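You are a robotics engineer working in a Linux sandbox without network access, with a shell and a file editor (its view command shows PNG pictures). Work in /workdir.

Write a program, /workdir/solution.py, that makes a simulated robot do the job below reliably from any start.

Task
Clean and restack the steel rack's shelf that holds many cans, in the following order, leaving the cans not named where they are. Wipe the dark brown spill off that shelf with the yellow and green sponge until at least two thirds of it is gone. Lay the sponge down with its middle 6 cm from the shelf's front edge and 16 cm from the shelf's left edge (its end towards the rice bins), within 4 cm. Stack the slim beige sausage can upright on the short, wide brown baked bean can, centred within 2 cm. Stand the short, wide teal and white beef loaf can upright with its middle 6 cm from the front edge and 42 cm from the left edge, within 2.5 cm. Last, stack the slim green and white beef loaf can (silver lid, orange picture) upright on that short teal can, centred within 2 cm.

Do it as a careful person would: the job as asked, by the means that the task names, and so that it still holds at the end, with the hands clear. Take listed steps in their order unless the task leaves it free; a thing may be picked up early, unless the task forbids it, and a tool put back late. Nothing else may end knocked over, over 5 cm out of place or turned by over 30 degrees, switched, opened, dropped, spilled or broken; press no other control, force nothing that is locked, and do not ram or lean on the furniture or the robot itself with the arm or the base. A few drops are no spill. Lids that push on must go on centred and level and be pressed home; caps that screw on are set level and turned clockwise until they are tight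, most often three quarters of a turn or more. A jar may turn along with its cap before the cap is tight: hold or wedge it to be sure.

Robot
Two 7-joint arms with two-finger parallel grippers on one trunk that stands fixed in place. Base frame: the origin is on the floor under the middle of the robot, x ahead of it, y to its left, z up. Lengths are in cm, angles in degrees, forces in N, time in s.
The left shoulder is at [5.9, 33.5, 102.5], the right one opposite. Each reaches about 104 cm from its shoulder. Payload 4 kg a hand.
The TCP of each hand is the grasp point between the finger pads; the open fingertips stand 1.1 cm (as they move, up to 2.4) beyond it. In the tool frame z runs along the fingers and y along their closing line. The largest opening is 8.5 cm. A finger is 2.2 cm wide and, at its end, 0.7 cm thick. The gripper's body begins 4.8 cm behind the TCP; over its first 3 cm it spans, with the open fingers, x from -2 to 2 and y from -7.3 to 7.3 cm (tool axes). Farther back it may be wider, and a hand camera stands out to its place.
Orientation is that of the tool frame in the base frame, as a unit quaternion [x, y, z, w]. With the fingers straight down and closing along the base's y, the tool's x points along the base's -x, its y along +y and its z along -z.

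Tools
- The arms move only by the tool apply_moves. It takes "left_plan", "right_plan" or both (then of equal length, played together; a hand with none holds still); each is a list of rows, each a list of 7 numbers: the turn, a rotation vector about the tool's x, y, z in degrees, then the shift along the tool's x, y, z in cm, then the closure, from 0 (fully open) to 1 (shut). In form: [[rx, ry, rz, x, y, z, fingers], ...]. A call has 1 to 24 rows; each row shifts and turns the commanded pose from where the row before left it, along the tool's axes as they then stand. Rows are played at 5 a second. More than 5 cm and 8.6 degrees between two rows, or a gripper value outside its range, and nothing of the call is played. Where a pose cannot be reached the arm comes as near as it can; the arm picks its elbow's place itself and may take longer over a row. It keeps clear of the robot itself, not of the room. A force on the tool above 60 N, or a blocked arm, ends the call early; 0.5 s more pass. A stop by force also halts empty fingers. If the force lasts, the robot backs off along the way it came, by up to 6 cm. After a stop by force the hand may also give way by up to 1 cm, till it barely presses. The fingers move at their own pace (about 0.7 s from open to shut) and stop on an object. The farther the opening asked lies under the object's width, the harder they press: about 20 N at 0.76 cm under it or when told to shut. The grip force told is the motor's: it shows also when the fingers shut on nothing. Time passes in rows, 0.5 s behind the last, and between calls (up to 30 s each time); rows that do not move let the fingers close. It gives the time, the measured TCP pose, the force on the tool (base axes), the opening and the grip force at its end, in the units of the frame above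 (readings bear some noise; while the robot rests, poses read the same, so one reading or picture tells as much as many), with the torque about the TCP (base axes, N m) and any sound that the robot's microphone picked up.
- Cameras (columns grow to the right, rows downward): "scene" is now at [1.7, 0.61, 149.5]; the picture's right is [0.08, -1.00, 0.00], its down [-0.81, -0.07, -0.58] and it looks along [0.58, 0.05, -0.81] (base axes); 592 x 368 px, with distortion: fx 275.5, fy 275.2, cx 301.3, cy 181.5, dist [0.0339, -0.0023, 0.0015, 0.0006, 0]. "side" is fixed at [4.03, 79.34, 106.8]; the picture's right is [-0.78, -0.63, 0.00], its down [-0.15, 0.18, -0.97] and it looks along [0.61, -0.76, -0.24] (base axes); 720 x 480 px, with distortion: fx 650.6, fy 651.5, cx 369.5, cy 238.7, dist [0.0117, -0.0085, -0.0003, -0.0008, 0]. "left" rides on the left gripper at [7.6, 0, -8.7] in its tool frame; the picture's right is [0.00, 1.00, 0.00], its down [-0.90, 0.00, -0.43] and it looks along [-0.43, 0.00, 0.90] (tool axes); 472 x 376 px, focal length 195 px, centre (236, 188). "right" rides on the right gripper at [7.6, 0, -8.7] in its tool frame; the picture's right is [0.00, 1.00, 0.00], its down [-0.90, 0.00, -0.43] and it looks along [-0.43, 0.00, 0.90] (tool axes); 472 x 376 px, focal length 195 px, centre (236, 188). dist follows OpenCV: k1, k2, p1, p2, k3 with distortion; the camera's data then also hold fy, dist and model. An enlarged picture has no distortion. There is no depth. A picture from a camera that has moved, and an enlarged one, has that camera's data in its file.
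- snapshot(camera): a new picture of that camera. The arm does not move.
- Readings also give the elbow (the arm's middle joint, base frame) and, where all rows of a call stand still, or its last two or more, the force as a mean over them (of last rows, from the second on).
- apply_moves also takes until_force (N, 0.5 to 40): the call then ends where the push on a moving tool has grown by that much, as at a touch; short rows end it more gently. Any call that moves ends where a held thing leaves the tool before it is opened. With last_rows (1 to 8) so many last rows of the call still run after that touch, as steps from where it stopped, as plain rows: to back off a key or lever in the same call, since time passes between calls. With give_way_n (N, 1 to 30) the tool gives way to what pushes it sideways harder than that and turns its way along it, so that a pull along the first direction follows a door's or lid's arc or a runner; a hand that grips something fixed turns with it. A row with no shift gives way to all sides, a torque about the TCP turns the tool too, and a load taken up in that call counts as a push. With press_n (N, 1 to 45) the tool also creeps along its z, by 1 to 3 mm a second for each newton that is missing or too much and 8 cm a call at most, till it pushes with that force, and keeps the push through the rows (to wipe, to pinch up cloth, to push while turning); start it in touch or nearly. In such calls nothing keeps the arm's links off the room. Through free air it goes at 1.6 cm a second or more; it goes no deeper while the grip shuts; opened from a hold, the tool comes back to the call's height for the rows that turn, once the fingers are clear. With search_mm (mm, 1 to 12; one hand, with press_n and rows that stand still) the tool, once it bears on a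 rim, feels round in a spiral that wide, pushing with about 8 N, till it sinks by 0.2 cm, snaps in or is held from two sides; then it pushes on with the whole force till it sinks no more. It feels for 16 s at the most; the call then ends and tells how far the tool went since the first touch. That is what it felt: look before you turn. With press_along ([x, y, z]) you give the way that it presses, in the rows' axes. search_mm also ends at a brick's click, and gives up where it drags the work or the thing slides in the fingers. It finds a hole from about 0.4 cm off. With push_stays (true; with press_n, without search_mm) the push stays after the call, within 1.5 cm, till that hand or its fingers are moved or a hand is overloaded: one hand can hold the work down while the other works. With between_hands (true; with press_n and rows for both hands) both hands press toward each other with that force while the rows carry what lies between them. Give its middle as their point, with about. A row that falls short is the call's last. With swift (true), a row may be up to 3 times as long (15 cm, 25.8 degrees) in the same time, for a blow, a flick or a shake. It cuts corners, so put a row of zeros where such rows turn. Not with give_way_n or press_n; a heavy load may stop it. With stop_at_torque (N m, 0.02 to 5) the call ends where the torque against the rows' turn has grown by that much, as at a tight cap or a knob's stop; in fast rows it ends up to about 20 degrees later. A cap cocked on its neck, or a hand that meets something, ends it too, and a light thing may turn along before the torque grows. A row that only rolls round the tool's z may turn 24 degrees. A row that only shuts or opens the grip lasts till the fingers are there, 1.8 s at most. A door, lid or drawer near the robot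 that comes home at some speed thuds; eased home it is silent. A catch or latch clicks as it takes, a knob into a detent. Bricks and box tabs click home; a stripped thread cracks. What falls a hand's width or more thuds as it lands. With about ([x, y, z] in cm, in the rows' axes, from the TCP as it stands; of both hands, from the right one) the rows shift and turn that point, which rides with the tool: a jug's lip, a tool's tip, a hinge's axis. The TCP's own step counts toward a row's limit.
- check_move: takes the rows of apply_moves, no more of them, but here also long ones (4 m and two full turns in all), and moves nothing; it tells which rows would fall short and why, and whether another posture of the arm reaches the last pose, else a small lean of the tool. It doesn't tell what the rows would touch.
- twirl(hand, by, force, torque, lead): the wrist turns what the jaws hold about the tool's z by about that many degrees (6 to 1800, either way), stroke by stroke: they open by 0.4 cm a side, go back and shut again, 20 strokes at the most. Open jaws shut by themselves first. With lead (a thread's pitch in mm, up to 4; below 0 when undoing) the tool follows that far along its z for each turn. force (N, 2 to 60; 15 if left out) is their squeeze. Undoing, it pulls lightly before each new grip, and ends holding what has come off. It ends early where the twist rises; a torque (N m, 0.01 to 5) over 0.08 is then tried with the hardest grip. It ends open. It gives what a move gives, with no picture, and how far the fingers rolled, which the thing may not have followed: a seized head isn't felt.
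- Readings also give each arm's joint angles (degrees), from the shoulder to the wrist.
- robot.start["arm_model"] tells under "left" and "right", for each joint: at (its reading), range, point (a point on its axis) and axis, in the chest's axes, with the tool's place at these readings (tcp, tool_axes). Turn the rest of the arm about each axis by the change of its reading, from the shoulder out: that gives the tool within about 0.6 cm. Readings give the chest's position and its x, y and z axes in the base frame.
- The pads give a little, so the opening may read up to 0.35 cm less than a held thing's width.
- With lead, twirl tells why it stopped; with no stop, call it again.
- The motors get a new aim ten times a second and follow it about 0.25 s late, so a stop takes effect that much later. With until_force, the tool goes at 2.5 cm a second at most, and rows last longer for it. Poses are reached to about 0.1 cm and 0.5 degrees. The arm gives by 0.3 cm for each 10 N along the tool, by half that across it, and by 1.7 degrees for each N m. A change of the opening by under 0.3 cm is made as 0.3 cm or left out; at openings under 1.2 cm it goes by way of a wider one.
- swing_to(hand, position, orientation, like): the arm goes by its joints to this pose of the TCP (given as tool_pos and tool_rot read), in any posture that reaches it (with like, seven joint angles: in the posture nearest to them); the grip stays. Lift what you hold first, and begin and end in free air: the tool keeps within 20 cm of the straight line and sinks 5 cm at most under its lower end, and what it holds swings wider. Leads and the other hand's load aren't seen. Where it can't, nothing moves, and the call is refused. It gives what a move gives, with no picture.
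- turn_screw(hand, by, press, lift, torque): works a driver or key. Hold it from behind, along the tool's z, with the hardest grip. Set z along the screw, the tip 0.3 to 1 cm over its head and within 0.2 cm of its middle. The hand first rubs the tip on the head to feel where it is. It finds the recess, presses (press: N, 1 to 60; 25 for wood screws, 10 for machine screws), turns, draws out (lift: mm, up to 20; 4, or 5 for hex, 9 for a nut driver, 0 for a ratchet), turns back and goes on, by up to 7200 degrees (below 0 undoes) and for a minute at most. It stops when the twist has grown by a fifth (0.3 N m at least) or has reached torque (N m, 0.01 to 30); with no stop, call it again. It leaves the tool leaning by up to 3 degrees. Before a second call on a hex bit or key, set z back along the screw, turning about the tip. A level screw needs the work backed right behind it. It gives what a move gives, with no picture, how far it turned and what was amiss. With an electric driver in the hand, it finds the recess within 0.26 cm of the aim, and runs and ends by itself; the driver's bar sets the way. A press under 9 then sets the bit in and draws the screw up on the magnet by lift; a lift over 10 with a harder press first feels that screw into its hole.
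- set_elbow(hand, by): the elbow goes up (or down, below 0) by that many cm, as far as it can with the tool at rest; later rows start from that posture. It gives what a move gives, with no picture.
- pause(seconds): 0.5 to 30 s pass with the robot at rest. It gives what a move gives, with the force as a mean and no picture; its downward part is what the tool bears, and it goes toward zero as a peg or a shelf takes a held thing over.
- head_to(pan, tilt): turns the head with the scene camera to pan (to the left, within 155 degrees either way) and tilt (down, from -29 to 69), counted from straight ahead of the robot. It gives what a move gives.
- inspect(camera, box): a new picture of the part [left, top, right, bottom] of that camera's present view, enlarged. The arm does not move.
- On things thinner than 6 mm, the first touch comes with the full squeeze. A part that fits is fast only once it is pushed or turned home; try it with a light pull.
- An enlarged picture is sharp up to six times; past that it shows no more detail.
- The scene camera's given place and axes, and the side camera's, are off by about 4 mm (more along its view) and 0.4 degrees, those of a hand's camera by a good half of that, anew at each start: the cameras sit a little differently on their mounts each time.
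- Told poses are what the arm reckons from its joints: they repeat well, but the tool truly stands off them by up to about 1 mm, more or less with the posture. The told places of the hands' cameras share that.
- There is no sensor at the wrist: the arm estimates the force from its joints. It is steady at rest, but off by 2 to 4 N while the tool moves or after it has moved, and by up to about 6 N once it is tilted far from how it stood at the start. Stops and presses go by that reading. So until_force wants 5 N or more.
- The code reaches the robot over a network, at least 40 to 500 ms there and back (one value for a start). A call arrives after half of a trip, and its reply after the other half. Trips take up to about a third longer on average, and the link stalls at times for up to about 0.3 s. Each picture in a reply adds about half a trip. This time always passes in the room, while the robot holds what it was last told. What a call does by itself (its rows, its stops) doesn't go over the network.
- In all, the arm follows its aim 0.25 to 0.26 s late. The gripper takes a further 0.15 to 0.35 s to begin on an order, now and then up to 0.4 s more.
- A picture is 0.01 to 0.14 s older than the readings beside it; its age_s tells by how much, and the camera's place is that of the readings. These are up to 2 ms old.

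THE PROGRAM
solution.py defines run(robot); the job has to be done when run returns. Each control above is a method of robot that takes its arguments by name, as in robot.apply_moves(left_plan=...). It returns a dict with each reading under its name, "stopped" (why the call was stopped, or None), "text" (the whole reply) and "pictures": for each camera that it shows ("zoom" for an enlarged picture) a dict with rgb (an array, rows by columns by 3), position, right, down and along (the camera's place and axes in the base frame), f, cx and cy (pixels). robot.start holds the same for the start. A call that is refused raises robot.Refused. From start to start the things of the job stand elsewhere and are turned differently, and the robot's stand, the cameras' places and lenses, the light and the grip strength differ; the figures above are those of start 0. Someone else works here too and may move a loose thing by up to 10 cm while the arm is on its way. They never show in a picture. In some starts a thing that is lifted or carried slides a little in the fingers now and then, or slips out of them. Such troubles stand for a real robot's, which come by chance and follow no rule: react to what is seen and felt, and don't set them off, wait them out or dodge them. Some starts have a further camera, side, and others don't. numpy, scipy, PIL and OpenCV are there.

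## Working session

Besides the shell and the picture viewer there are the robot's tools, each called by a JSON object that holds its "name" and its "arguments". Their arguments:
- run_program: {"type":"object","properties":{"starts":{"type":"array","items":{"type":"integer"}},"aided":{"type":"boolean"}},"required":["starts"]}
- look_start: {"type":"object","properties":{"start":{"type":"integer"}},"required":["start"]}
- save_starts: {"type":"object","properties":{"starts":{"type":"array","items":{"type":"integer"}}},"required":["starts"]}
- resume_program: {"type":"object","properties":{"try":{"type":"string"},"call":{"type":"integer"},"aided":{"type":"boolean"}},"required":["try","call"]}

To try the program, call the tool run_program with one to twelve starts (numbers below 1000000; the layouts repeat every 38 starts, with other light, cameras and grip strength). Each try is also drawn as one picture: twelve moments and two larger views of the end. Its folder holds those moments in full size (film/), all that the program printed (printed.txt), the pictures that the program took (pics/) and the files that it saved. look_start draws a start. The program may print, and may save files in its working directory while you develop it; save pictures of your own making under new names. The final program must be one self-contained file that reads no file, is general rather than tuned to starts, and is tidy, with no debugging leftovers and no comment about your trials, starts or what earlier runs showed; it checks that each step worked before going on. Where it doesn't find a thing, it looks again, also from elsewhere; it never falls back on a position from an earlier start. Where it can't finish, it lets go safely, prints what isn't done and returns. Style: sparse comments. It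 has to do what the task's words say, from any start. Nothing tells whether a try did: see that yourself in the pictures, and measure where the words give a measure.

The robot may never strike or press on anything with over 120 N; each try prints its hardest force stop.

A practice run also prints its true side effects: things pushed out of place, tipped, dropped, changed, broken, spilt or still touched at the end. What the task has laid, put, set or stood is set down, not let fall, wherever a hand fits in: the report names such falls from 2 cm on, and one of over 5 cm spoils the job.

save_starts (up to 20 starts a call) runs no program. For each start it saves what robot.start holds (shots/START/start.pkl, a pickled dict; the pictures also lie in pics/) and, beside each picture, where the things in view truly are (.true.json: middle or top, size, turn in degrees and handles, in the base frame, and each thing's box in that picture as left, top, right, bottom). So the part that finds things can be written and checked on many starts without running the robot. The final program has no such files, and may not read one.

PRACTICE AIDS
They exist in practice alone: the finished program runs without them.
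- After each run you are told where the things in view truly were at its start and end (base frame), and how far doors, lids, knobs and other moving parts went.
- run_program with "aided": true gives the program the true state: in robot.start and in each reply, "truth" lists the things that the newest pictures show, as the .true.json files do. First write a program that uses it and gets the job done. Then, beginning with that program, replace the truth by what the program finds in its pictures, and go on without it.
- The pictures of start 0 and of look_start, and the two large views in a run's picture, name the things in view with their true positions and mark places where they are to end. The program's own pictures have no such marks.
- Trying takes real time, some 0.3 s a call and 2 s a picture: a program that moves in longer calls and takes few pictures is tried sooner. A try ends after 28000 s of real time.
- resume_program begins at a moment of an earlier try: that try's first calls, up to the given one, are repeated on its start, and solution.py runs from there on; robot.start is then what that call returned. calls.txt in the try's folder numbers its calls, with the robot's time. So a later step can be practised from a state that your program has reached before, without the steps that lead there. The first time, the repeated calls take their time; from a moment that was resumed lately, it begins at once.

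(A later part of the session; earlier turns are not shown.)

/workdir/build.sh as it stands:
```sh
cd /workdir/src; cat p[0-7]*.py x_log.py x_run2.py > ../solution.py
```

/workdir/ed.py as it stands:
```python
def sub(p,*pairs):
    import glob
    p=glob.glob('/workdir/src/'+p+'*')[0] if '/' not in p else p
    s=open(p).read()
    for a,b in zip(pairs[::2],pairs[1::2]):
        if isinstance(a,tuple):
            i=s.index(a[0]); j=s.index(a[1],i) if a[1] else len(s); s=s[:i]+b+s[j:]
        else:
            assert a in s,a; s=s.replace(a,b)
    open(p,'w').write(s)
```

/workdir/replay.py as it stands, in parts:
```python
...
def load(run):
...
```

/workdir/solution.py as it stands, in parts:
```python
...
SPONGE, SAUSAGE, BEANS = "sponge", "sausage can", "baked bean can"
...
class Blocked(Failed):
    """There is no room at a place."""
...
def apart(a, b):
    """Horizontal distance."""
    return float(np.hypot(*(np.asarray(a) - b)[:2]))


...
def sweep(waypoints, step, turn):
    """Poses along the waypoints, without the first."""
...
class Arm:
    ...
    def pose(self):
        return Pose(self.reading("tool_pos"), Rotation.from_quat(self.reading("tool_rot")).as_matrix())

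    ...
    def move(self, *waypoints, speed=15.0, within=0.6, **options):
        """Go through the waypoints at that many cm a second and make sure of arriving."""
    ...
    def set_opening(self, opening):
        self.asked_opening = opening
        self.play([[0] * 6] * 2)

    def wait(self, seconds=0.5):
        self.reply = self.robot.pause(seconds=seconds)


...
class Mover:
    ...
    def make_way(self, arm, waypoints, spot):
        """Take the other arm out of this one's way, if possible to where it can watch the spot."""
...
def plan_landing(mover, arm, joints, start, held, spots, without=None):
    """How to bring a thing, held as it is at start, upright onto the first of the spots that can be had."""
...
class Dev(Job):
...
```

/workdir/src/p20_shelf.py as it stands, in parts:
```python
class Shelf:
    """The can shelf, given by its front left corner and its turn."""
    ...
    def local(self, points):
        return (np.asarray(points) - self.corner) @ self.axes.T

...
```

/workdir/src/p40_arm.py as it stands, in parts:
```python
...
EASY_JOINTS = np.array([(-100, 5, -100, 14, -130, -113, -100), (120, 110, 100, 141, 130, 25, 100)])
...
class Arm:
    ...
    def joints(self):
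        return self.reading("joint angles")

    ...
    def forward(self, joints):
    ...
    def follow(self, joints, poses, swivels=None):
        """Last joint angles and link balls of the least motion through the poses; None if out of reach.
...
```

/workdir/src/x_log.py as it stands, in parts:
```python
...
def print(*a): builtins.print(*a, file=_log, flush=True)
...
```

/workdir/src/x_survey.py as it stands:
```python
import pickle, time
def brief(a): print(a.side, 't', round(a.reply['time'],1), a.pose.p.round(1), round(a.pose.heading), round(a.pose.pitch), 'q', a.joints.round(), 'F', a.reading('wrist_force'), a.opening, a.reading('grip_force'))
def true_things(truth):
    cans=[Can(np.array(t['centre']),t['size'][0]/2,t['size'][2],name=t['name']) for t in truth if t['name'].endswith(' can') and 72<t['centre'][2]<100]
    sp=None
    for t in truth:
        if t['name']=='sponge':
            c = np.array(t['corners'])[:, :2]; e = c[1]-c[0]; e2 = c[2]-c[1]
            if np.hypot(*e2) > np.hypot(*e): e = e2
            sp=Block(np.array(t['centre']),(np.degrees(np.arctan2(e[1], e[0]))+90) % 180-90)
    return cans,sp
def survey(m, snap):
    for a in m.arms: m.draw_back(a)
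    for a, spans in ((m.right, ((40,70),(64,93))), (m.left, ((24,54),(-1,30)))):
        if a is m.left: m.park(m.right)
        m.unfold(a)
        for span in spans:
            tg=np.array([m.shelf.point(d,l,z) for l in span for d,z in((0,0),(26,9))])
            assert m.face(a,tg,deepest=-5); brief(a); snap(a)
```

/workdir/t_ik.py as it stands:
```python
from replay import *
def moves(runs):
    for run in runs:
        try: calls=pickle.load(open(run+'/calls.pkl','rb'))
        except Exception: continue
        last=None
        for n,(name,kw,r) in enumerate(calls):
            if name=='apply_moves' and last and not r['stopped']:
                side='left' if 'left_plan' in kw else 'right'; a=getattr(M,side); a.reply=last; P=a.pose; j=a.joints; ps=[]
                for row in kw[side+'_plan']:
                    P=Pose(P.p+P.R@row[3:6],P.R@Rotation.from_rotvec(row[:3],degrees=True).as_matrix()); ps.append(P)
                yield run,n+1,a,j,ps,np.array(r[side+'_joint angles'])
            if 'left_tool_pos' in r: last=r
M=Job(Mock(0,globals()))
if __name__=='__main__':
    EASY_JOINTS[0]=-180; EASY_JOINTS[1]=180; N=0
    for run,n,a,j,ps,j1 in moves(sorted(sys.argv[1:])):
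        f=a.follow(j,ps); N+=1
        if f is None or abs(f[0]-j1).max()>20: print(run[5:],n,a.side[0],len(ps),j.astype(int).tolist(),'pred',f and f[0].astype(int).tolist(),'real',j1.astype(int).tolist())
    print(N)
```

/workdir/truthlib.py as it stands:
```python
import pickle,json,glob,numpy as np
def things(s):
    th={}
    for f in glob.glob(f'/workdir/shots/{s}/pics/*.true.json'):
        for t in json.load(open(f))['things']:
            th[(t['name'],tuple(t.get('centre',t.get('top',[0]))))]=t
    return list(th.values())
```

{"name": "run_program", "arguments": {"starts": [127,129,131,136,137,140,143,144,146,147,148,149], "aided": true}}

```text
start 127: the program ran to its end; ended at 257 s after 131 calls; force stops 0; side effects: none; picture: runs/014_start127/film.png
truly, at the start (base frame, cm): sponge middle [75.3, 30.6, 73.8]; rack can shelf top [85.1, 4.0, 72.2], turned -90.0 degrees; sausage can middle [81.3, -19.8, 76.6], turned -54.0 degrees; baked bean can middle [87.9, -9.3, 75.9], turned 3.0 degrees; family size beef loaf can middle [84.6, -26.7, 76.1], turned -116.0 degrees; small beef loaf can middle [87.0, 19.5, 76.6], turned -82.0 degrees; scoop well glass lid middle [23.9, 71.3, 80.0], turned to -0.0 degrees (shut 0.0, open 122.0); red rice glass lid middle [64.0, 71.4, 80.0], turned to -0.0 degrees (shut 0.0, open 122.0)
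truly, at the end (base frame, cm): sponge middle [75.3, 33.9, 73.8]; rack can shelf top [85.1, 4.0, 72.2], turned -90.0 degrees; sausage can middle [87.7, -9.4, 84.1], turned -21.0 degrees; baked bean can middle [87.9, -9.3, 75.9], turned 3.0 degrees; family size beef loaf can middle [75.8, 7.9, 76.1], turned -99.0 degrees; small beef loaf can middle [76.0, 7.9, 84.4], turned -82.0 degrees; tomato sardine can middle [86.8, 43.5, 76.6], turned 21.0 degrees; green pea can middle [87.4, 8.6, 76.6], turned -61.0 degrees; brine sardine can middle [93.0, 30.9, 76.6], turned -41.0 degrees; soy sauce sardine can middle [93.5, 15.0, 76.6], turned -53.0 degrees; chilli sardine can middle [93.4, 39.1, 76.6], turned -83.0 degrees; tuna can middle [94.3, -36.7, 75.1], turned -121.0 degrees; mixed pea can middle [93.7, -23.2, 76.6], turned -68.0 degrees; brine sardine can middle [94.2, 4.0, 76.6], turned -49.0 degrees; vermicelli pack middle [72.8, 43.5, 50.1], turned 0.0 degrees; stick broom middle [88.4, -47.3, 49.5], turned -99.0 degrees
truly, parts that move: scoop well glass lid turns from 0 (shut) to 122 (open) degrees: -0 at the start, -0 to -0 on the way, -0 at the end; red rice glass lid turns from 0 (shut) to 122 (open) degrees: -0 at the start, -0 to -0 on the way, -0 at the end

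start 129: the program ran to its end; ended at 263 s after 140 calls; force stops 0; side effects: none; picture: runs/014_start129/film.png
truly, at the start (base frame, cm): sponge middle [64.8, 33.6, 73.8]; rack can shelf top [75.1, 4.1, 72.2], turned -90.0 degrees; sausage can middle [71.3, -19.8, 76.6], turned -54.0 degrees; baked bean can middle [76.1, -10.2, 75.9], turned -60.0 degrees; family size beef loaf can middle [74.6, -26.7, 76.1], turned -116.0 degrees; small beef loaf can middle [77.0, 19.5, 76.6], turned -82.0 degrees; tomato mackerel can middle [81.6, 0.8, 110.8], turned -85.0 degrees
truly, at the end (base frame, cm): sponge middle [65.3, 33.7, 73.8]; rack can shelf top [75.1, 4.1, 72.2], turned -90.0 degrees; sausage can middle [75.9, -10.1, 84.1], turned -23.0 degrees; baked bean can middle [76.1, -10.2, 75.9], turned -60.0 degrees; family size beef loaf can middle [65.9, 7.9, 76.1], turned -39.0 degrees; small beef loaf can middle [65.9, 7.8, 84.4], turned -81.0 degrees; green pea can middle [77.4, 8.7, 76.6], turned -61.0 degrees; soy sauce sardine can middle [83.5, 15.1, 76.6], turned -53.0 degrees; brine sardine can middle [84.2, 4.0, 76.6], turned -49.0 degrees; brine sardine can middle [83.0, 30.9, 76.6], turned -41.0 degrees; mixed pea can middle [83.7, -23.2, 76.6], turned -68.0 degrees; tomato sardine can middle [76.8, 43.6, 76.6], turned 21.0 degrees; chilli sardine can middle [83.4, 39.1, 76.6], turned -83.0 degrees; cane vinegar pouch middle [62.8, -3.6, 47.5], turned -90.0 degrees; soy sauce pouch middle [63.0, -13.2, 47.7], turned -90.0 degrees; cooking oil bag middle [61.7, 20.3, 41.8], turned -90.0 degrees
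truly, parts that move: red rice glass lid turns from 0 (shut) to 122 (open) degrees: -0 at the start, -0 to -0 on the way, -0 at the end

start 131: the program ran to its end; ended at 233 s after 128 calls; force stops 0; side effects: none; picture: runs/014_start131/film.png
truly, at the start (base frame, cm): sponge middle [78.6, 31.5, 73.8]; rack can shelf top [85.1, 4.0, 72.2], turned -90.0 degrees; sausage can middle [81.3, -19.8, 76.6], turned -54.0 degrees; baked bean can middle [86.3, -5.5, 75.9], turned -113.0 degrees; family size beef loaf can middle [84.6, -26.7, 76.1], turned -116.0 degrees; small beef loaf can middle [87.0, 19.5, 76.6], turned -82.0 degrees; scoop well glass lid middle [23.9, 71.3, 80.0], turned to -0.0 degrees (shut 0.0, open 122.0); red rice glass lid middle [64.0, 71.4, 80.0], turned to -0.0 degrees (shut 0.0, open 122.0)
truly, at the end (base frame, cm): sponge middle [75.2, 33.9, 73.8]; rack can shelf top [85.1, 4.0, 72.2], turned -90.0 degrees; sausage can middle [86.3, -5.4, 84.1], turned -16.0 degrees; baked bean can middle [86.3, -5.5, 75.9], turned -113.0 degrees; family size beef loaf can middle [76.0, 8.0, 76.1], turned -100.0 degrees; small beef loaf can middle [75.9, 7.9, 84.4], turned -82.0 degrees; tomato sardine can middle [86.8, 43.5, 76.6], turned 21.0 degrees; green pea can middle [87.4, 8.6, 76.6], turned -61.0 degrees; brine sardine can middle [93.0, 30.9, 76.6], turned -41.0 degrees; mixed pea can middle [93.7, -23.2, 76.6], turned -68.0 degrees; soy sauce sardine can middle [93.5, 15.0, 76.6], turned -53.0 degrees; chilli sardine can middle [93.4, 39.1, 76.6], turned -83.0 degrees; tuna can middle [94.3, -36.7, 75.1], turned -121.0 degrees; soy sauce pouch middle [73.0, -13.2, 47.7], turned -90.0 degrees; brine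 sardine can middle [94.2, 4.0, 76.6], turned -49.0 degrees; vermicelli pack middle [72.8, 43.5, 50.1], turned 0.0 degrees
truly, parts that move: scoop well glass lid turns from 0 (shut) to 122 (open) degrees: -0 at the start, -0 to -0 on the way, -0 at the end; red rice glass lid turns from 0 (shut) to 122 (open) degrees: -0 at the start, -0 to -0 on the way, -0 at the end

start 136: the program ran to its end; ended at 243 s after 138 calls; force stops 0; side effects: none; picture: runs/014_start136/film.png
truly, at the start (base frame, cm): sponge middle [65.1, 36.0, 73.8]; rack can shelf top [75.1, 4.0, 72.2], turned -90.0 degrees; sausage can middle [71.3, -19.8, 76.6], turned -54.0 degrees; baked bean can middle [75.3, -5.7, 75.9], turned -155.0 degrees; family size beef loaf can middle [74.6, -26.7, 76.1], turned -116.0 degrees; small beef loaf can middle [77.0, 19.5, 76.6], turned -82.0 degrees; tomato mackerel can middle [81.6, 0.8, 110.8], turned -85.0 degrees; mixed pea can middle [83.7, -23.2, 76.6], turned -68.0 degrees
truly, at the end (base frame, cm): sponge middle [65.5, 34.0, 73.8]; rack can shelf top [75.1, 4.0, 72.2], turned -90.0 degrees; sausage can middle [75.5, -5.7, 84.1], turned -34.0 degrees; baked bean can middle [75.3, -5.7, 75.9], turned -155.0 degrees; family size beef loaf can middle [66.1, 8.0, 76.1], turned -100.0 degrees; small beef loaf can middle [65.9, 8.0, 84.4], turned -82.0 degrees; green pea can middle [77.4, 8.6, 76.6], turned -61.0 degrees; mixed pea can middle [83.7, -23.2, 76.6], turned -68.0 degrees; soy sauce sardine can middle [83.5, 15.0, 76.6], turned -53.0 degrees; brine sardine can middle [84.2, 4.0, 76.6], turned -49.0 degrees; tuna can middle [84.3, -36.7, 75.1], turned -121.0 degrees; brine sardine can middle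 [83.0, 30.9, 76.6], turned -41.0 degrees; soy sauce pouch middle [63.0, -13.2, 47.7], turned -90.0 degrees; ketchup pouch middle [66.6, -22.5, 46.8], turned -85.0 degrees; dark soy pouch middle [68.2, -12.8, 47.4], turned -90.0 degrees; tomato sardine can middle [76.8, 43.5, 76.6], turned 21.0 degrees
truly, parts that move: red rice glass lid turns from 0 (shut) to 122 (open) degrees: -0 at the start, -0 to -0 on the way, -0 at the end

start 137: the program ran to its end; ended at 227 s after 135 calls; force stops 0; side effects: none; picture: runs/014_start137/film.png
truly, at the start (base frame, cm): sponge middle [69.8, 36.5, 73.8]; rack can shelf top [80.1, 9.0, 72.2], turned -90.0 degrees; sausage can middle [76.3, -14.8, 76.6], turned -54.0 degrees; baked bean can middle [81.5, -2.7, 75.9], turned -108.0 degrees; family size beef loaf can middle [79.6, -21.7, 76.1], turned -116.0 degrees; small beef loaf can middle [82.0, 24.5, 76.6], turned -82.0 degrees; tomato mackerel can middle [86.6, 5.8, 110.8], turned -85.0 degrees; green pea can middle [82.4, 13.6, 76.6], turned -61.0 degrees
truly, at the end (base frame, cm): sponge middle [70.4, 39.0, 73.8]; rack can shelf top [80.1, 9.0, 72.2], turned -90.0 degrees; sausage can middle [81.3, -2.8, 84.1], turned -14.0 degrees; baked bean can middle [81.5, -2.7, 75.9], turned -108.0 degrees; family size beef loaf can middle [70.9, 13.0, 76.1], turned -98.0 degrees; small beef loaf can middle [70.9, 13.0, 84.4], turned -81.0 degrees; tomato sardine can middle [81.8, 48.5, 76.6], turned 21.0 degrees; green pea can middle [82.4, 13.6, 76.6], turned -61.0 degrees; brine sardine can middle [88.0, 35.9, 76.6], turned -41.0 degrees; mixed pea can middle [88.7, -18.2, 76.6], turned -68.0 degrees; soy sauce sardine can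 middle [88.5, 20.0, 76.6], turned -53.0 degrees; chilli sardine can middle [88.4, 44.1, 76.6], turned -83.0 degrees; tuna can middle [89.3, -31.7, 75.1], turned -121.0 degrees; brine sardine can middle [89.2, 9.0, 76.6], turned -49.0 degrees; vermicelli pack middle [67.8, 48.5, 50.1], turned 0.0 degrees; soy sauce pouch middle [68.0, -8.2, 47.7], turned -90.0 degrees
truly, parts that move: red rice glass lid turns from 0 (shut) to 122 (open) degrees: -0 at the start, -0 to -0 on the way, -0 at the end

start 140: the program ran to its end; ended at 219 s after 135 calls; force stops 0; side effects: none; picture: runs/014_start140/film.png
truly, at the start (base frame, cm): sponge middle [81.7, 32.5, 73.8]; rack can shelf top [85.1, 4.0, 72.2], turned -90.0 degrees; sausage can middle [81.3, -19.8, 76.6], turned -54.0 degrees; baked bean can middle [84.5, -8.2, 75.9], turned 84.0 degrees; family size beef loaf can middle [84.6, -26.7, 76.1], turned -116.0 degrees; small beef loaf can middle [87.0, 19.5, 76.6], turned -82.0 degrees; scoop well glass lid middle [23.9, 71.3, 80.0], turned to -0.0 degrees (shut 0.0, open 122.0); red rice glass lid middle [64.0, 71.4, 80.0], turned to -0.0 degrees (shut 0.0, open 122.0); empty sticky rice well lid middle [23.9, 102.4, 89.9], turned to -0.0 degrees (shut 0.0, open 80.0)
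truly, at the end (base frame, cm): sponge middle [75.3, 33.9, 73.8]; rack can shelf top [85.1, 4.0, 72.2], turned -90.0 degrees; sausage can middle [84.3, -8.2, 84.1], turned -30.0 degrees; baked bean can middle [84.5, -8.2, 75.9], turned 84.0 degrees; family size beef loaf can middle [75.8, 7.8, 76.1], turned -100.0 degrees; small beef loaf can middle [76.0, 8.0, 84.4], turned -81.0 degrees; tomato sardine can middle [86.8, 43.5, 76.6], turned 21.0 degrees; green pea can middle [87.4, 8.6, 76.6], turned -61.0 degrees; brine sardine can middle [93.0, 30.9, 76.6], turned -41.0 degrees; mixed pea can middle [93.7, -23.2, 76.6], turned -68.0 degrees; soy sauce sardine can middle [93.5, 15.0, 76.6], turned -53.0 degrees; chilli sardine can middle [93.4, 39.1, 76.6], turned -83.0 degrees; tuna can middle [94.3, -36.7, 75.1], turned -121.0 degrees; brine sardine can middle [94.2, 4.0, 76.6], turned -49.0 degrees; vermicelli pack middle [72.8, 43.5, 50.1], turned 0.0 degrees; soy sauce pouch middle [73.0, -13.2, 47.7], turned -90.0 degrees
truly, parts that move: scoop well glass lid turns from 0 (shut) to 122 (open) degrees: -0 at the start, -0 to -0 on the way, -0 at the end; red rice glass lid turns from 0 (shut) to 122 (open) degrees: -0 at the start, -0 to -0 on the way, -0 at the end; empty sticky rice well lid turns from 0 (shut) to 80 (open) degrees: -0 at the start, -0 to -0 on the way, -0 at the end

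start 143: the program ran to its end; ended at 231 s after 132 calls; force stops 0; side effects: none; picture: runs/014_start143/film.png
truly, at the start (base frame, cm): sponge middle [58.8, 25.0, 73.8]; rack can shelf top [70.0, -1.0, 72.2], turned -90.0 degrees; sausage can middle [66.3, -24.8, 76.6], turned -54.0 degrees; baked bean can middle [71.0, -10.9, 75.9], turned 83.0 degrees; family size beef loaf can middle [69.6, -31.7, 76.1], turned -116.0 degrees; small beef loaf can middle [72.0, 14.5, 76.6], turned -82.0 degrees; green pea can middle [72.4, 3.6, 76.6], turned -61.0 degrees; tomato mackerel can middle [76.6, -4.2, 110.8], turned -85.0 degrees; soy sauce sardine can middle [78.5, 10.0, 76.6], turned -53.0 degrees; brine sardine can middle [78.0, 25.9, 76.6], turned -41.0 degrees; tomato sardine can middle [71.8, 38.5, 76.6], turned 21.0 degrees; chilli sardine can middle [78.4, 34.1, 76.6], turned -83.0 degrees; mixed pea can middle [78.7, -28.2, 76.6], turned -68.0 degrees; brine sardine can middle [79.2, -1.0, 76.6], turned -49.0 degrees; tuna can middle [79.3, -41.7, 75.1], turned -121.0 degrees
truly, at the end (base frame, cm): sponge middle [60.6, 28.7, 73.8]; rack can shelf top [70.0, -1.0, 72.2], turned -90.0 degrees; sausage can middle [71.1, -10.9, 84.1], turned -16.0 degrees; baked bean can middle [71.0, -10.9, 75.9], turned 83.0 degrees; family size beef loaf can middle [60.9, 2.9, 76.1], turned -101.0 degrees; small beef loaf can middle [61.0, 2.8, 84.4], turned -82.0 degrees; green pea can middle [72.4, 3.6, 76.6], turned -61.0 degrees; mixed pea can middle [78.7, -28.2, 76.6], turned -68.0 degrees; brine sardine can middle [79.2, -1.0, 76.6], turned -49.0 degrees; soy sauce sardine can middle [78.5, 10.0, 76.6], turned -53.0 degrees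; brine sardine can middle [78.0, 25.9, 76.6], turned -41.0 degrees; tomato sardine can middle [71.8, 38.5, 76.6], turned 21.0 degrees; soy sauce pouch middle [58.0, -18.2, 47.7], turned -90.0 degrees; cane vinegar pouch middle [57.8, -8.6, 47.5], turned -90.0 degrees; tomato mackerel can middle [76.6, -4.2, 110.8], turned -85.0 degrees; chilli sardine can middle [78.4, 34.1, 76.6], turned -83.0 degrees
truly, parts that move: red rice glass lid turns from 0 (shut) to 122 (open) degrees: -0 at the start, -0 to -0 on the way, -0 at the end; scoop well glass lid turns from 0 (shut) to 122 (open) degrees: -0 at the start, -0 to -0 on the way, -0 at the end

start 144: the program ran to its end; ended at 258 s after 138 calls; force stops 0; side effects: none; picture: runs/014_start144/film.png
truly, at the start (base frame, cm): sponge middle [71.4, 23.3, 73.8]; rack can shelf top [75.0, -1.0, 72.2], turned -90.0 degrees; sausage can middle [71.3, -24.8, 76.6], turned -54.0 degrees; baked bean can middle [76.6, -11.8, 75.9], turned -99.0 degrees; family size beef loaf can middle [74.6, -31.7, 76.1], turned -116.0 degrees; small beef loaf can middle [77.0, 14.5, 76.6], turned -82.0 degrees; tomato sardine can middle [76.8, 38.5, 76.6], turned 21.0 degrees; brine sardine can middle [83.0, 25.9, 76.6], turned -41.0 degrees; green pea can middle [77.4, 3.6, 76.6], turned -61.0 degrees; chilli sardine can middle [83.4, 34.1, 76.6], turned -83.0 degrees; soy sauce sardine can middle [83.5, 10.0, 76.6], turned -53.0 degrees; tomato mackerel can middle [81.6, -4.2, 110.8], turned -85.0 degrees
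truly, at the end (base frame, cm): sponge middle [65.4, 29.0, 73.8]; rack can shelf top [75.0, -1.0, 72.2], turned -90.0 degrees; sausage can middle [76.4, -12.0, 84.1], turned -19.0 degrees; baked bean can middle [76.6, -11.8, 75.9], turned -99.0 degrees; family size beef loaf can middle [66.1, 3.1, 76.1], turned -75.0 degrees; small beef loaf can middle [66.0, 3.1, 84.4], turned -82.0 degrees; mixed pea can middle [83.7, -28.2, 76.6], turned -68.0 degrees; tuna can middle [84.3, -41.7, 75.1], turned -121.0 degrees; green pea can middle [77.4, 3.6, 76.6], turned -61.0 degrees; tomato sardine can middle [76.8, 38.5, 76.6], turned 21.0 degrees; brine sardine can middle [83.0, 25.9, 76.6], turned -41.0 degrees; stick broom middle [78.4, -52.3, 49.5], turned -99.0 degrees; soy sauce sardine can middle [83.5, 10.0, 76.6], turned -53.0 degrees; coconut milk pouch middle [68.7, -37.3, 47.7], turned -90.0 degrees; ketchup pouch middle [66.6, -27.5, 46.8], turned -85.0 degrees; chilli sardine can middle [83.4, 34.1, 76.6], turned -83.0 degrees
truly, parts that move: red rice glass lid turns from 0 (shut) to 122 (open) degrees: -0 at the start, -0 to -0 on the way, -0 at the end; scoop well glass lid turns from 0 (shut) to 122 (open) degrees: -0 at the start, -0 to -0 on the way, -0 at the end

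start 146: the program ran to its end; ended at 211 s after 123 calls; force stops 0; side effects: none; picture: runs/014_start146/film.png
truly, at the start (base frame, cm): sponge middle [72.6, 20.8, 73.8]; rack can shelf top [80.0, -1.0, 72.2], turned -90.0 degrees; sausage can middle [76.3, -24.8, 76.6], turned -54.0 degrees; baked bean can middle [79.4, -11.3, 75.9], turned -24.0 degrees; family size beef loaf can middle [79.6, -31.7, 76.1], turned -116.0 degrees; small beef loaf can middle [82.0, 14.5, 76.6], turned -82.0 degrees; scoop well glass lid middle [18.9, 66.3, 80.0], turned to -0.0 degrees (shut 0.0, open 122.0); red rice glass lid middle [59.0, 66.4, 80.0], turned to -0.0 degrees (shut 0.0, open 122.0)
truly, at the end (base frame, cm): sponge middle [70.3, 29.1, 73.8]; rack can shelf top [80.0, -1.0, 72.2], turned -90.0 degrees; sausage can middle [79.6, -11.3, 84.1], turned -19.0 degrees; baked bean can middle [79.4, -11.3, 75.9], turned -24.0 degrees; family size beef loaf can middle [71.0, 2.9, 76.1], turned -100.0 degrees; small beef loaf can middle [70.8, 3.0, 84.4], turned -82.0 degrees; tomato sardine can middle [81.8, 38.5, 76.6], turned 21.0 degrees; green pea can middle [82.4, 3.6, 76.6], turned -61.0 degrees; brine sardine can middle [88.0, 25.9, 76.6], turned -41.0 degrees; mixed pea can middle [88.7, -28.2, 76.6], turned -68.0 degrees; soy sauce sardine can middle [88.5, 10.0, 76.6], turned -53.0 degrees; chilli sardine can middle [88.4, 34.1, 76.6], turned -83.0 degrees; tuna can middle [89.3, -41.7, 75.1], turned -121.0 degrees; soy sauce pouch middle [68.0, -18.2, 47.7], turned -90.0 degrees; brine sardine can middle [89.2, -1.0, 76.6], turned -49.0 degrees; vermicelli pack middle [67.8, 38.5, 50.1], turned 0.0 degrees
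truly, parts that move: scoop well glass lid turns from 0 (shut) to 122 (open) degrees: -0 at the start, -0 to -0 on the way, -0 at the end; red rice glass lid turns from 0 (shut) to 122 (open) degrees: -0 at the start, -0 to -0 on the way, -0 at the end

start 147: the program ran to its end; ended at 224 s after 127 calls; force stops 0; side effects: none; picture: runs/014_start147/film.png
truly, at the start (base frame, cm): sponge middle [71.1, 36.5, 73.8]; rack can shelf top [80.0, -1.0, 72.2], turned -90.0 degrees; sausage can middle [76.3, -24.8, 76.6], turned -54.0 degrees; baked bean can middle [79.7, -12.5, 75.9], turned 49.0 degrees; family size beef loaf can middle [79.6, -31.7, 76.1], turned -116.0 degrees; small beef loaf can middle [82.0, 14.5, 76.6], turned -82.0 degrees; tomato mackerel can middle [86.6, -4.2, 110.8], turned -85.0 degrees; tomato sardine can middle [81.8, 38.5, 76.6], turned 21.0 degrees; green pea can middle [82.4, 3.6, 76.6], turned -61.0 degrees
truly, at the end (base frame, cm): sponge middle [69.9, 28.9, 73.8]; rack can shelf top [80.0, -1.0, 72.2], turned -90.0 degrees; sausage can middle [79.3, -12.6, 84.1], turned -19.0 degrees; baked bean can middle [79.7, -12.5, 75.9], turned 49.0 degrees; family size beef loaf can middle [70.9, 3.2, 76.1], turned -97.0 degrees; small beef loaf can middle [70.8, 3.1, 84.4], turned -82.0 degrees; tomato sardine can middle [81.8, 38.5, 76.6], turned 21.0 degrees; green pea can middle [82.4, 3.6, 76.6], turned -61.0 degrees; brine sardine can middle [88.0, 25.9, 76.6], turned -41.0 degrees; mixed pea can middle [88.7, -28.2, 76.6], turned -68.0 degrees; soy sauce sardine can middle [88.5, 10.0, 76.6], turned -53.0 degrees; chilli sardine can middle [88.4, 34.1, 76.6], turned -83.0 degrees; tuna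 can middle [89.3, -41.7, 75.1], turned -121.0 degrees; vermicelli pack middle [67.8, 38.5, 50.1], turned 0.0 degrees; brine sardine can middle [89.2, -1.0, 76.6], turned -49.0 degrees; soy sauce pouch middle [68.0, -18.2, 47.7], turned -90.0 degrees
truly, parts that move: scoop well glass lid turns from 0 (shut) to 122 (open) degrees: -0 at the start, -0 to -0 on the way, -0 at the end; red rice glass lid turns from 0 (shut) to 122 (open) degrees: -0 at the start, -0 to -0 on the way, -0 at the end

start 148: the program ran to its end; ended at 226 s after 128 calls; force stops 0; side effects: none; picture: runs/014_start148/film.png
truly, at the start (base frame, cm): sponge middle [70.1, 33.3, 73.8]; rack can shelf top [80.1, -0.9, 72.2], turned -90.0 degrees; sausage can middle [76.3, -24.8, 76.6], turned -54.0 degrees; baked bean can middle [83.0, -13.9, 75.9], turned 124.0 degrees; family size beef loaf can middle [79.6, -31.7, 76.1], turned -116.0 degrees; small beef loaf can middle [82.0, 14.5, 76.6], turned -82.0 degrees
truly, at the end (base frame, cm): sponge middle [70.4, 29.0, 73.8]; rack can shelf top [80.1, -0.9, 72.2], turned -90.0 degrees; sausage can middle [83.1, -13.8, 84.1], turned -19.0 degrees; baked bean can middle [83.0, -13.9, 75.9], turned 124.0 degrees; family size beef loaf can middle [71.2, 3.0, 76.1], turned -100.0 degrees; small beef loaf can middle [70.9, 3.0, 84.4], turned -82.0 degrees; tomato sardine can middle [81.8, 38.6, 76.6], turned 21.0 degrees; green pea can middle [82.4, 3.7, 76.6], turned -61.0 degrees; brine sardine can middle [88.0, 25.9, 76.6], turned -41.0 degrees; soy sauce sardine can middle [88.5, 10.1, 76.6], turned -53.0 degrees; chilli sardine can middle [88.4, 34.1, 76.6], turned -83.0 degrees; tuna can middle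 [89.3, -41.7, 75.1], turned -121.0 degrees; mixed pea can middle [88.7, -28.2, 76.6], turned -68.0 degrees; brine sardine can middle [89.2, -1.0, 76.6], turned -49.0 degrees; vermicelli pack middle [67.8, 38.5, 50.1], turned 0.0 degrees; stick broom middle [83.5, -52.3, 49.5], turned -99.0 degrees
truly, parts that move: scoop well glass lid turns from 0 (shut) to 122 (open) degrees: -0 at the start, -0 to -0 on the way, -0 at the end; red rice glass lid turns from 0 (shut) to 122 (open) degrees: -0 at the start, -0 to -0 on the way, -0 at the end

start 149: the program ran to its end; ended at 209 s after 126 calls; force stops 0; side effects: none; picture: runs/014_start149/film.png
truly, at the start (base frame, cm): sponge middle [76.8, 26.8, 73.8]; rack can shelf top [80.0, -1.0, 72.2], turned -90.0 degrees; sausage can middle [76.3, -24.8, 76.6], turned -54.0 degrees; baked bean can middle [81.0, -15.2, 75.9], turned -60.0 degrees; family size beef loaf can middle [79.6, -31.7, 76.1], turned -116.0 degrees; small beef loaf can middle [80.0, 15.6, 76.6], turned -96.0 degrees; red rice glass lid middle [59.0, 66.4, 80.0], turned to -0.0 degrees (shut 0.0, open 122.0); scoop well glass lid middle [18.9, 66.3, 80.0], turned to -0.0 degrees (shut 0.0, open 122.0); empty brown rice well lid middle [58.9, 97.4, 89.9], turned to -0.0 degrees (shut 0.0, open 80.0); empty sticky rice well lid middle [18.9, 97.4, 89.9], turned to -0.0 degrees (shut 0.0, open 80.0); mixed pea can middle [88.7, -28.2, 76.6], turned -68.0 degrees; tuna can middle [89.3, -41.7, 75.1], turned -121.0 degrees; tomato mackerel can middle [86.6, -4.2, 110.8], turned -85.0 degrees
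truly, at the end (base frame, cm): sponge middle [70.3, 29.1, 73.8]; rack can shelf top [80.0, -1.0, 72.2], turned -90.0 degrees; sausage can middle [81.1, -15.1, 84.1], turned -26.0 degrees; baked bean can middle [81.0, -15.2, 75.9], turned -60.0 degrees; family size beef loaf can middle [71.1, 3.1, 76.1], turned -100.0 degrees; small beef loaf can middle [70.8, 3.1, 84.4], turned -96.0 degrees; tomato sardine can middle [81.8, 38.5, 76.6], turned 21.0 degrees; green pea can middle [82.4, 3.6, 76.6], turned -61.0 degrees; brine sardine can middle [88.0, 25.9, 76.6], turned -41.0 degrees; soy sauce sardine can middle [88.5, 10.0, 76.6], turned -53.0 degrees; chilli sardine can middle [88.4, 34.1, 76.6], turned -83.0 degrees; brine sardine can middle [89.2, -1.0, 76.6], turned -49.0 degrees; vermicelli pack middle [67.8, 38.5, 50.1], turned 0.0 degrees; mixed pea can middle [88.7, -28.2, 76.6], turned -68.0 degrees; soy sauce pouch middle [68.0, -18.2, 47.7], turned -90.0 degrees; cane vinegar pouch middle [67.8, -8.6, 47.5], turned -90.0 degrees
truly, parts that move: red rice glass lid turns from 0 (shut) to 122 (open) degrees: -0 at the start, -0 to -0 on the way, -0 at the end; scoop well glass lid turns from 0 (shut) to 122 (open) degrees: -0 at the start, -0 to -0 on the way, -0 at the end; empty brown rice well lid turns from 0 (shut) to 80 (open) degrees: -0 at the start, -0 to -0 on the way, -0 at the end; empty sticky rice well lid turns from 0 (shut) to 80 (open) degrees: -0 at the start, -0 to -0 on the way, -0 at the end
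```

```bash
cd /workdir && python ev.py runs/014_* | cut -c1-330; python t_ik.py runs/014_* | awk '$2>4' | cut -c1-170; grep -h "^    sponge" runs/014*/log.txt | awk '{gsub(/[\[\]]/," "); if ($2<0.75) print $2,$7,$8}' | sort -n | tr '\n' ';'
```

```text
014_start127 F70 S6:12 b.51/0.12 g.25/-0.00 s.47/0.01 t.36/0.00 W1/34 |sp |sa |te |gr |LL S4:12
014_start129 F60 S6:13 b.65/0.18 g.20/0.01 s.45/0.04 t.21/0.00 W1/34 |sp |sa |te #83 v26 GONE 'teal beef loaf can', [14.7, 76.3, 3.9] S3:13 |gr |LL S4:13
014_start131 F70 S6:12 b.67/0.15 g.27/-0.00 s.50/0.05 t.43/0.00 W1/32 |sp |sa |te |gr |LL S4:12
014_start136 F60 S6:12 b.64/0.14 g.25/-0.00 s.40/0.00 t.44/0.00 W1/33 |sp |sa #60 v16 GONE 'sausage can', [11.3, 69.8, 4.4] S3:12 |te |gr |LL S4:12
014_start137 F65 S6:12 b.72/0.14 g.25/-0.00 s.40/0.04 t.39/0.00 W2/34 |sp |sa #76H1.15[ 0.  -0.1 -0.9]e[-0.  -0.  -0.1] |te |gr |LL S4:12
014_start140 F70 S6:12 b.48/0.14 g.28/-0.00 s.44/0.01 t.44/0.00 W1/33 |sp |sa |te |gr |LL S4:12
014_start143 F55 S6:12 b.49/0.19 g.26/-0.00 s.40/0.01 t.31/0.00 W1/31 |sp |sa |te |gr |LL S4:12
014_start144 F60 S6:12 b.68/0.13 g.26/-0.00 s.36/0.00 t.41/0.00 W1/33 |sp |sa |te #78 v25 GONE 'teal beef loaf can', [14.4, 76.1, 3.9] S3:12 |gr |LL S4:12
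014_start146 F65 S6:12 b.56/0.13 g.25/-0.00 s.40/0.01 t.46/0.00 W1/34 |sp |sa |te |gr |LL S4:12
014_start147 F65 S6:12 b.40/0.12 g.28/-0.00 s.42/0.01 t.48/0.00 W1/33 |sp |sa |te |gr |LL S4:13
014_start148 F65 S6:12 b.64/0.16 g.25/-0.00 s.38/0.00 t.41/0.00 W1/33 |sp |sa |te |gr |LL S4:12
014_start149 F65 S6:13 b.63/0.15 g.24/-0.00 s.40/0.04 t.34/0.00 W1/34 |sp |sa |te |gr |LL S4:13
014_start127 32 r 4 [25, 51, 0, 104, 14, -31, -6] pred [20, 62, 1, 133, 15, -87, 2] real [4, 64, -18, 132, 16, -81, 21]
014_start148 37 l 24 [31, 56, 6, 100, -43, -22, 17] pred None real [33, 56, 7, 98, -47, -20, 19]
014_start148 38 l 24 [33, 56, 7, 98, -47, -20, 19] pred None real [36, 57, 9, 97, -50, -19, 19]
0.48 0.2 -0.4;0.48 1.2 -0.1;0.48 1.5 -0.;0.49 -0.5 -0.6;0.49 0.5 -0.2;0.49 1.8 -0.1;0.5 -0.3 -0.7;0.53 0.5 -0.1;0.54 -0. -0.2;0.55 1.3 -0.2;0.65 -0.3 -0.1;
```

```bash
cd /workdir && grep -E "#(3[3-9]|4[0-1]) " runs/014_start148/log.txt | cut -c1-150; python - <<'E'
from t_ik import *
EASY_JOINTS[0]=-180; EASY_JOINTS[1]=180
for run,n,a,j,ps,j1 in moves(['runs/014_start148']):
    if n==37:
        for p in ps:
            f=a.follow(j,[p]); print(p.p.round(1),f and f[0].round()); j=f[0] if f else j
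ims=[]
for s,ks in((129,(0,1,3)),(149,(0,3,4)),(147,())):
    rec,calls=load('runs/014_start%d'%s); sh=Shelf(*rec[-1]['shelf'])
    print(s,[(sh.local(t['middle'])[:2].round(1).tolist(),t['radius'],round(float(t['match']),2)) for t in rec[-1]['things'] if t.get('name')==''])
E
```

```text
  #33 79s(18) apply r 4 [ 55.9 -15.1  82.1] 36 35 q [1, 47, -6, 135, 27, -55, 7] F [0.5, -0.1, -0.2] 8.52 0.0  
  #35 82s(25) apply l 13 [70.2 10.8 77.1] 0 45 q [33, 54, 8, 100, -45, -20, 19] F [1.1, -0.6, -0.1] 4.56 5.0  
  #36 84s(12) apply l 3 [70.3 10.8 75.3] 0 45 q [31, 56, 6, 100, -43, -22, 17] F [1.4, -0.6, 5.3] 4.6 6.4  
  #37 89s(50) apply l 24 [70.2  9.1 75.2] 0 45 q [34, 57, 8, 98, -48, -21, 19] F [2.2, -3.1, 3.9] 4.6 5.7  
  #38 95s(44) apply l 24 [70.2  7.8 75.2] 0 45 q [37, 57, 10, 97, -50, -19, 20] F [2.5, -3.1, 3.7] 4.6 6.0  
  #39 96s(9) apply l 2 [70.2 10.5 75.2] 0 45 q [32, 56, 6, 100, -44, -22, 17] F [0.5, -3.7, 5.0] 4.6 5.6  
  #40 97s(10) apply l 3 [70.1 11.3 76.8] 0 46 q [32, 54, 8, 101, -45, -20, 19] F [2.6, -0.8, -0.9] 4.56 5.0  
[70.3  9.4 75.3] [ 34.  57.   8.  99. -46. -21.  18.]
[70.3  8.1 75.3] [ 36.  57.  10.  97. -49. -20.  19.]
[70.3  6.7 75.3] [ 39.  58.  12.  96. -53. -18.  20.]
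[70.3  5.4 75.2] [ 42.  58.  14.  94. -56. -16.  22.]
[70.2  4.  75.2] [ 45.  59.  17.  93. -61. -14.  24.]
[70.2  2.7 75.2] [ 48.  60.  21.  91. -66. -12.  26.]
[70.2  1.3 75.2] [ 52.  62.  26.  89. -72.  -8.  28.]
[70.2 -0.  75.2] [ 57.  64.  34.  88. -81.  -2.  32.]
[70.2 -0.7 75.2] [ 62.  68.  43.  87. -85.   4.  30.]
[70.2 -1.4 75.1] [ 65.  70.  49.  86. -81.   9.  22.]
[70.2 -2.8 75.1] [ 68.  73.  54.  84. -77.  13.  14.]
[70.2 -4.1 75.1] [ 70.  75.  58.  82. -75.  17.   8.]
[70.2 -2.7 75.1] [ 68.  73.  54.  84. -77.  14.  13.]
[70.2 -1.4 75.1] [ 65.  71.  49.  86. -81.  10.  21.]
[70.2 -0.7 75.1] [ 64.  69.  47.  87. -82.   8.  25.]
[70.2 -0.  75.1] [ 62.  67.  43.  88. -85.   5.  30.]
[70.2  0.7 75.1] None
[70.2  1.3 75.1] None
[70.2  2.7 75.1] None
[70.2  4.1 75.1] None
[70.2  5.4 75.1] None
[70.2  6.8 75.1] None
[70.2  8.2 75.1] [  63.   72.   57.   98. -126.   22.   68.]
[70.2  9.5 75.1] [  63.   72.   58.  100. -127.   25.   70.]
129 [([23.2, 18.8], 2.7, 0.7), ([23.3, 10.6], 2.7, 0.65), ([17.6, 41.1], 2.7, 0.65), ([23.5, 34.7], 2.7, 0.77), ([24.4, 46.0], 2.7, 0.66), ([24.0, 72.9], 2.7, 0.64), ([16.8, 6.2], 2.7, 0.58), ([24.4, 86.6], 2.8, 0.51), ([26.0, 15.1], 2.7, 0.42)]
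149 [([23.3, 10.9], 2.7, 0.68), ([17.4, 41.4], 2.7, 0.67), ([24.3, 46.1], 2.7, 0.64), ([23.0, 19.1], 2.7, 0.61), ([23.9, 73.1], 2.7, 0.61), ([23.6, 35.0], 2.7, 0.6), ([16.8, 6.4], 2.7, 0.57), ([24.6, 86.8], 2.8, 0.49), ([26.1, 15.3], 2.7, 0.44)]
147 [([23.3, 19.1], 2.7, 0.68), ([23.3, 10.9], 2.7, 0.67), ([23.5, 73.3], 2.7, 0.66), ([23.6, 35.0], 2.7, 0.59), ([17.6, 41.5], 2.7, 0.55), ([24.5, 46.2], 2.7, 0.6), ([16.9, 6.6], 2.7, 0.53), ([24.4, 86.7], 2.8, 0.5)]
```

```bash
cd /workdir && cp /tmp/a.txt /tmp/a0.txt && cp /tmp/b.txt /tmp/b0.txt && python - <<'E'
from ed import sub
sub('p40','''            if (joints < low).any() or (joints > high).any():
''','''            if (joints < low).any() or (joints > high).any() or wrist_margin(joints) < least_margin:
''','''        now, pivots, axles = self.forward(joints)
        for index''','''        least_margin = min(WRIST_MARGIN, wrist_margin(joints) - 2)
        now, pivots, axles = self.forward(joints)
        for index''','JOINT_STEP = 9.0','JOINT_STEP, WRIST_MARGIN = 9.0, 14.0','def fingertip(','''def wrist_margin(joints):
    """How far the wrist is from the posture in which it locks: straight, with its hinge turned sideways."""
    return np.hypot(joints[5], (abs(joints[4]) - 90) / 2)


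def fingertip(''','np.abs(joints - before)[::2].max()','np.abs(joints - before).max()','have to twist fast','have to turn fast')
E
(python t_plan.py $(seq 0 2 37) > /tmp/a.txt &  python t_plan.py $(seq 1 2 37) > /tmp/b.txt; wait); f(){ sort -n $1 $2 | sed 's/ v[34] .*//'; }; diff <(f /tmp/a0.txt /tmp/b0.txt) <(f /tmp/a.txt /tmp/b.txt) | grep '^[<>]' | cut -c1-150
```

```text
< 18 65  ok Pr v6 spL31/35<-24,0 spL-14/38 >6,16 saR-24/13 >16,60 teR0/20 >6,42 grL-12/13 >6,42
> 18 65  ok Pr v6 spL25/35<-30,0 spL-14/38 >6,16 saR-24/13 >16,60 teR0/20 >6,42 grL-12/13 >6,42
< 21 50  ok Pr v6 spL28/50<-42,0 spL-31/45 >6,16 saR-30/13 >17,57 teR0/20 >6,42 grL-12/13 >6,42
> 21 50  ok Pr v6 spL22/42<-48,0 spL-31/45 >6,16 saR-30/13 >17,57 teR0/20 >6,42 grL-12/13 >6,42
```

```bash
cd /workdir && export OMP_NUM_THREADS=1 OPENBLAS_NUM_THREADS=1; (python t_plan.py $(seq 38 2 137) > /tmp/a.txt 2>&1 &  python t_plan.py $(seq 39 2 137) > /tmp/b.txt 2>&1; wait); cat /tmp/a.txt /tmp/b.txt | grep -c " ok "; sort -n /tmp/a.txt /tmp/b.txt | grep -E "FAIL|!|Error" | cut -c1-260
```

```text
Still running in the background as job /tmp/bash_jobs.1000/fb6236a92977 (pid 5699).
```

```bash
cat /tmp/bash_jobs.1000/fb6236a92977/stdout
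```

```text
100
50 50 green[ 8. 33.] ok Pr v6 spL31/50<-24,0 spL-19/45 ! over the spill >15,24 ROOM grL6/13 >12,33 spL-11/32 >6,16 saR-24/13 >16,60 teR0/20 >6,42 grL-42/20 >6,42 v4 24s 251s
69 50 sausa[18. 69.] ok Pr v6 spL-28/35<42,0 spL0/45 >6,16 ! to take the sausage can ROOM ! to take the sausage can teR6/20 >12,81 saR8/13n >14,60 teR-24/20 >6,42 grL-12/13 >6,42 v3 30s 208s
```

```bash
cd /workdir && python - <<'E'
from ed import sub
sub('p45','between = (cdist','to_robot = (cdist','(between - radii)','(to_robot - radii)')
E
cat > src/x_fault.py <<'E'
_put = Dev.put
def _fput(s, arm, spots):
    F = round(s.shelf.corner[0] / 5) * 5
    if arm.held.name == SAUSAGE and spots()[0][2] > 75:
        if F == 55: raise Blocked('dev block', spots()[0])
        if not getattr(s, 'fault', 0):
            s.fault = 1; dist = {60: 2.2, 65: 4.5, 70: 3.0}[F]
            landing = plan_landing(s, arm, arm.joints, arm.pose, arm.cargo, spots())
            s.make_way(arm, [*landing.carry, landing.down, landing.away], landing.spot)
            poses = sweep([arm.pose, *landing.carry], .3, 4)
            short = list(itertools.takewhile(lambda pose: apart(pose.p, landing.spot) > dist, poses))
            arm.move(*short[::-1][::5][::-1], speed=9)
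            arm.set_opening(6.2); arm.wait(1); arm.set_opening(8.5)
    return _put(s, arm, spots)
Dev.put = _fput
Dev.ATTEMPTS = 3
E
sh build.sh; cat src/x_fault.py >> solution.py
```

```text
(no output)
```

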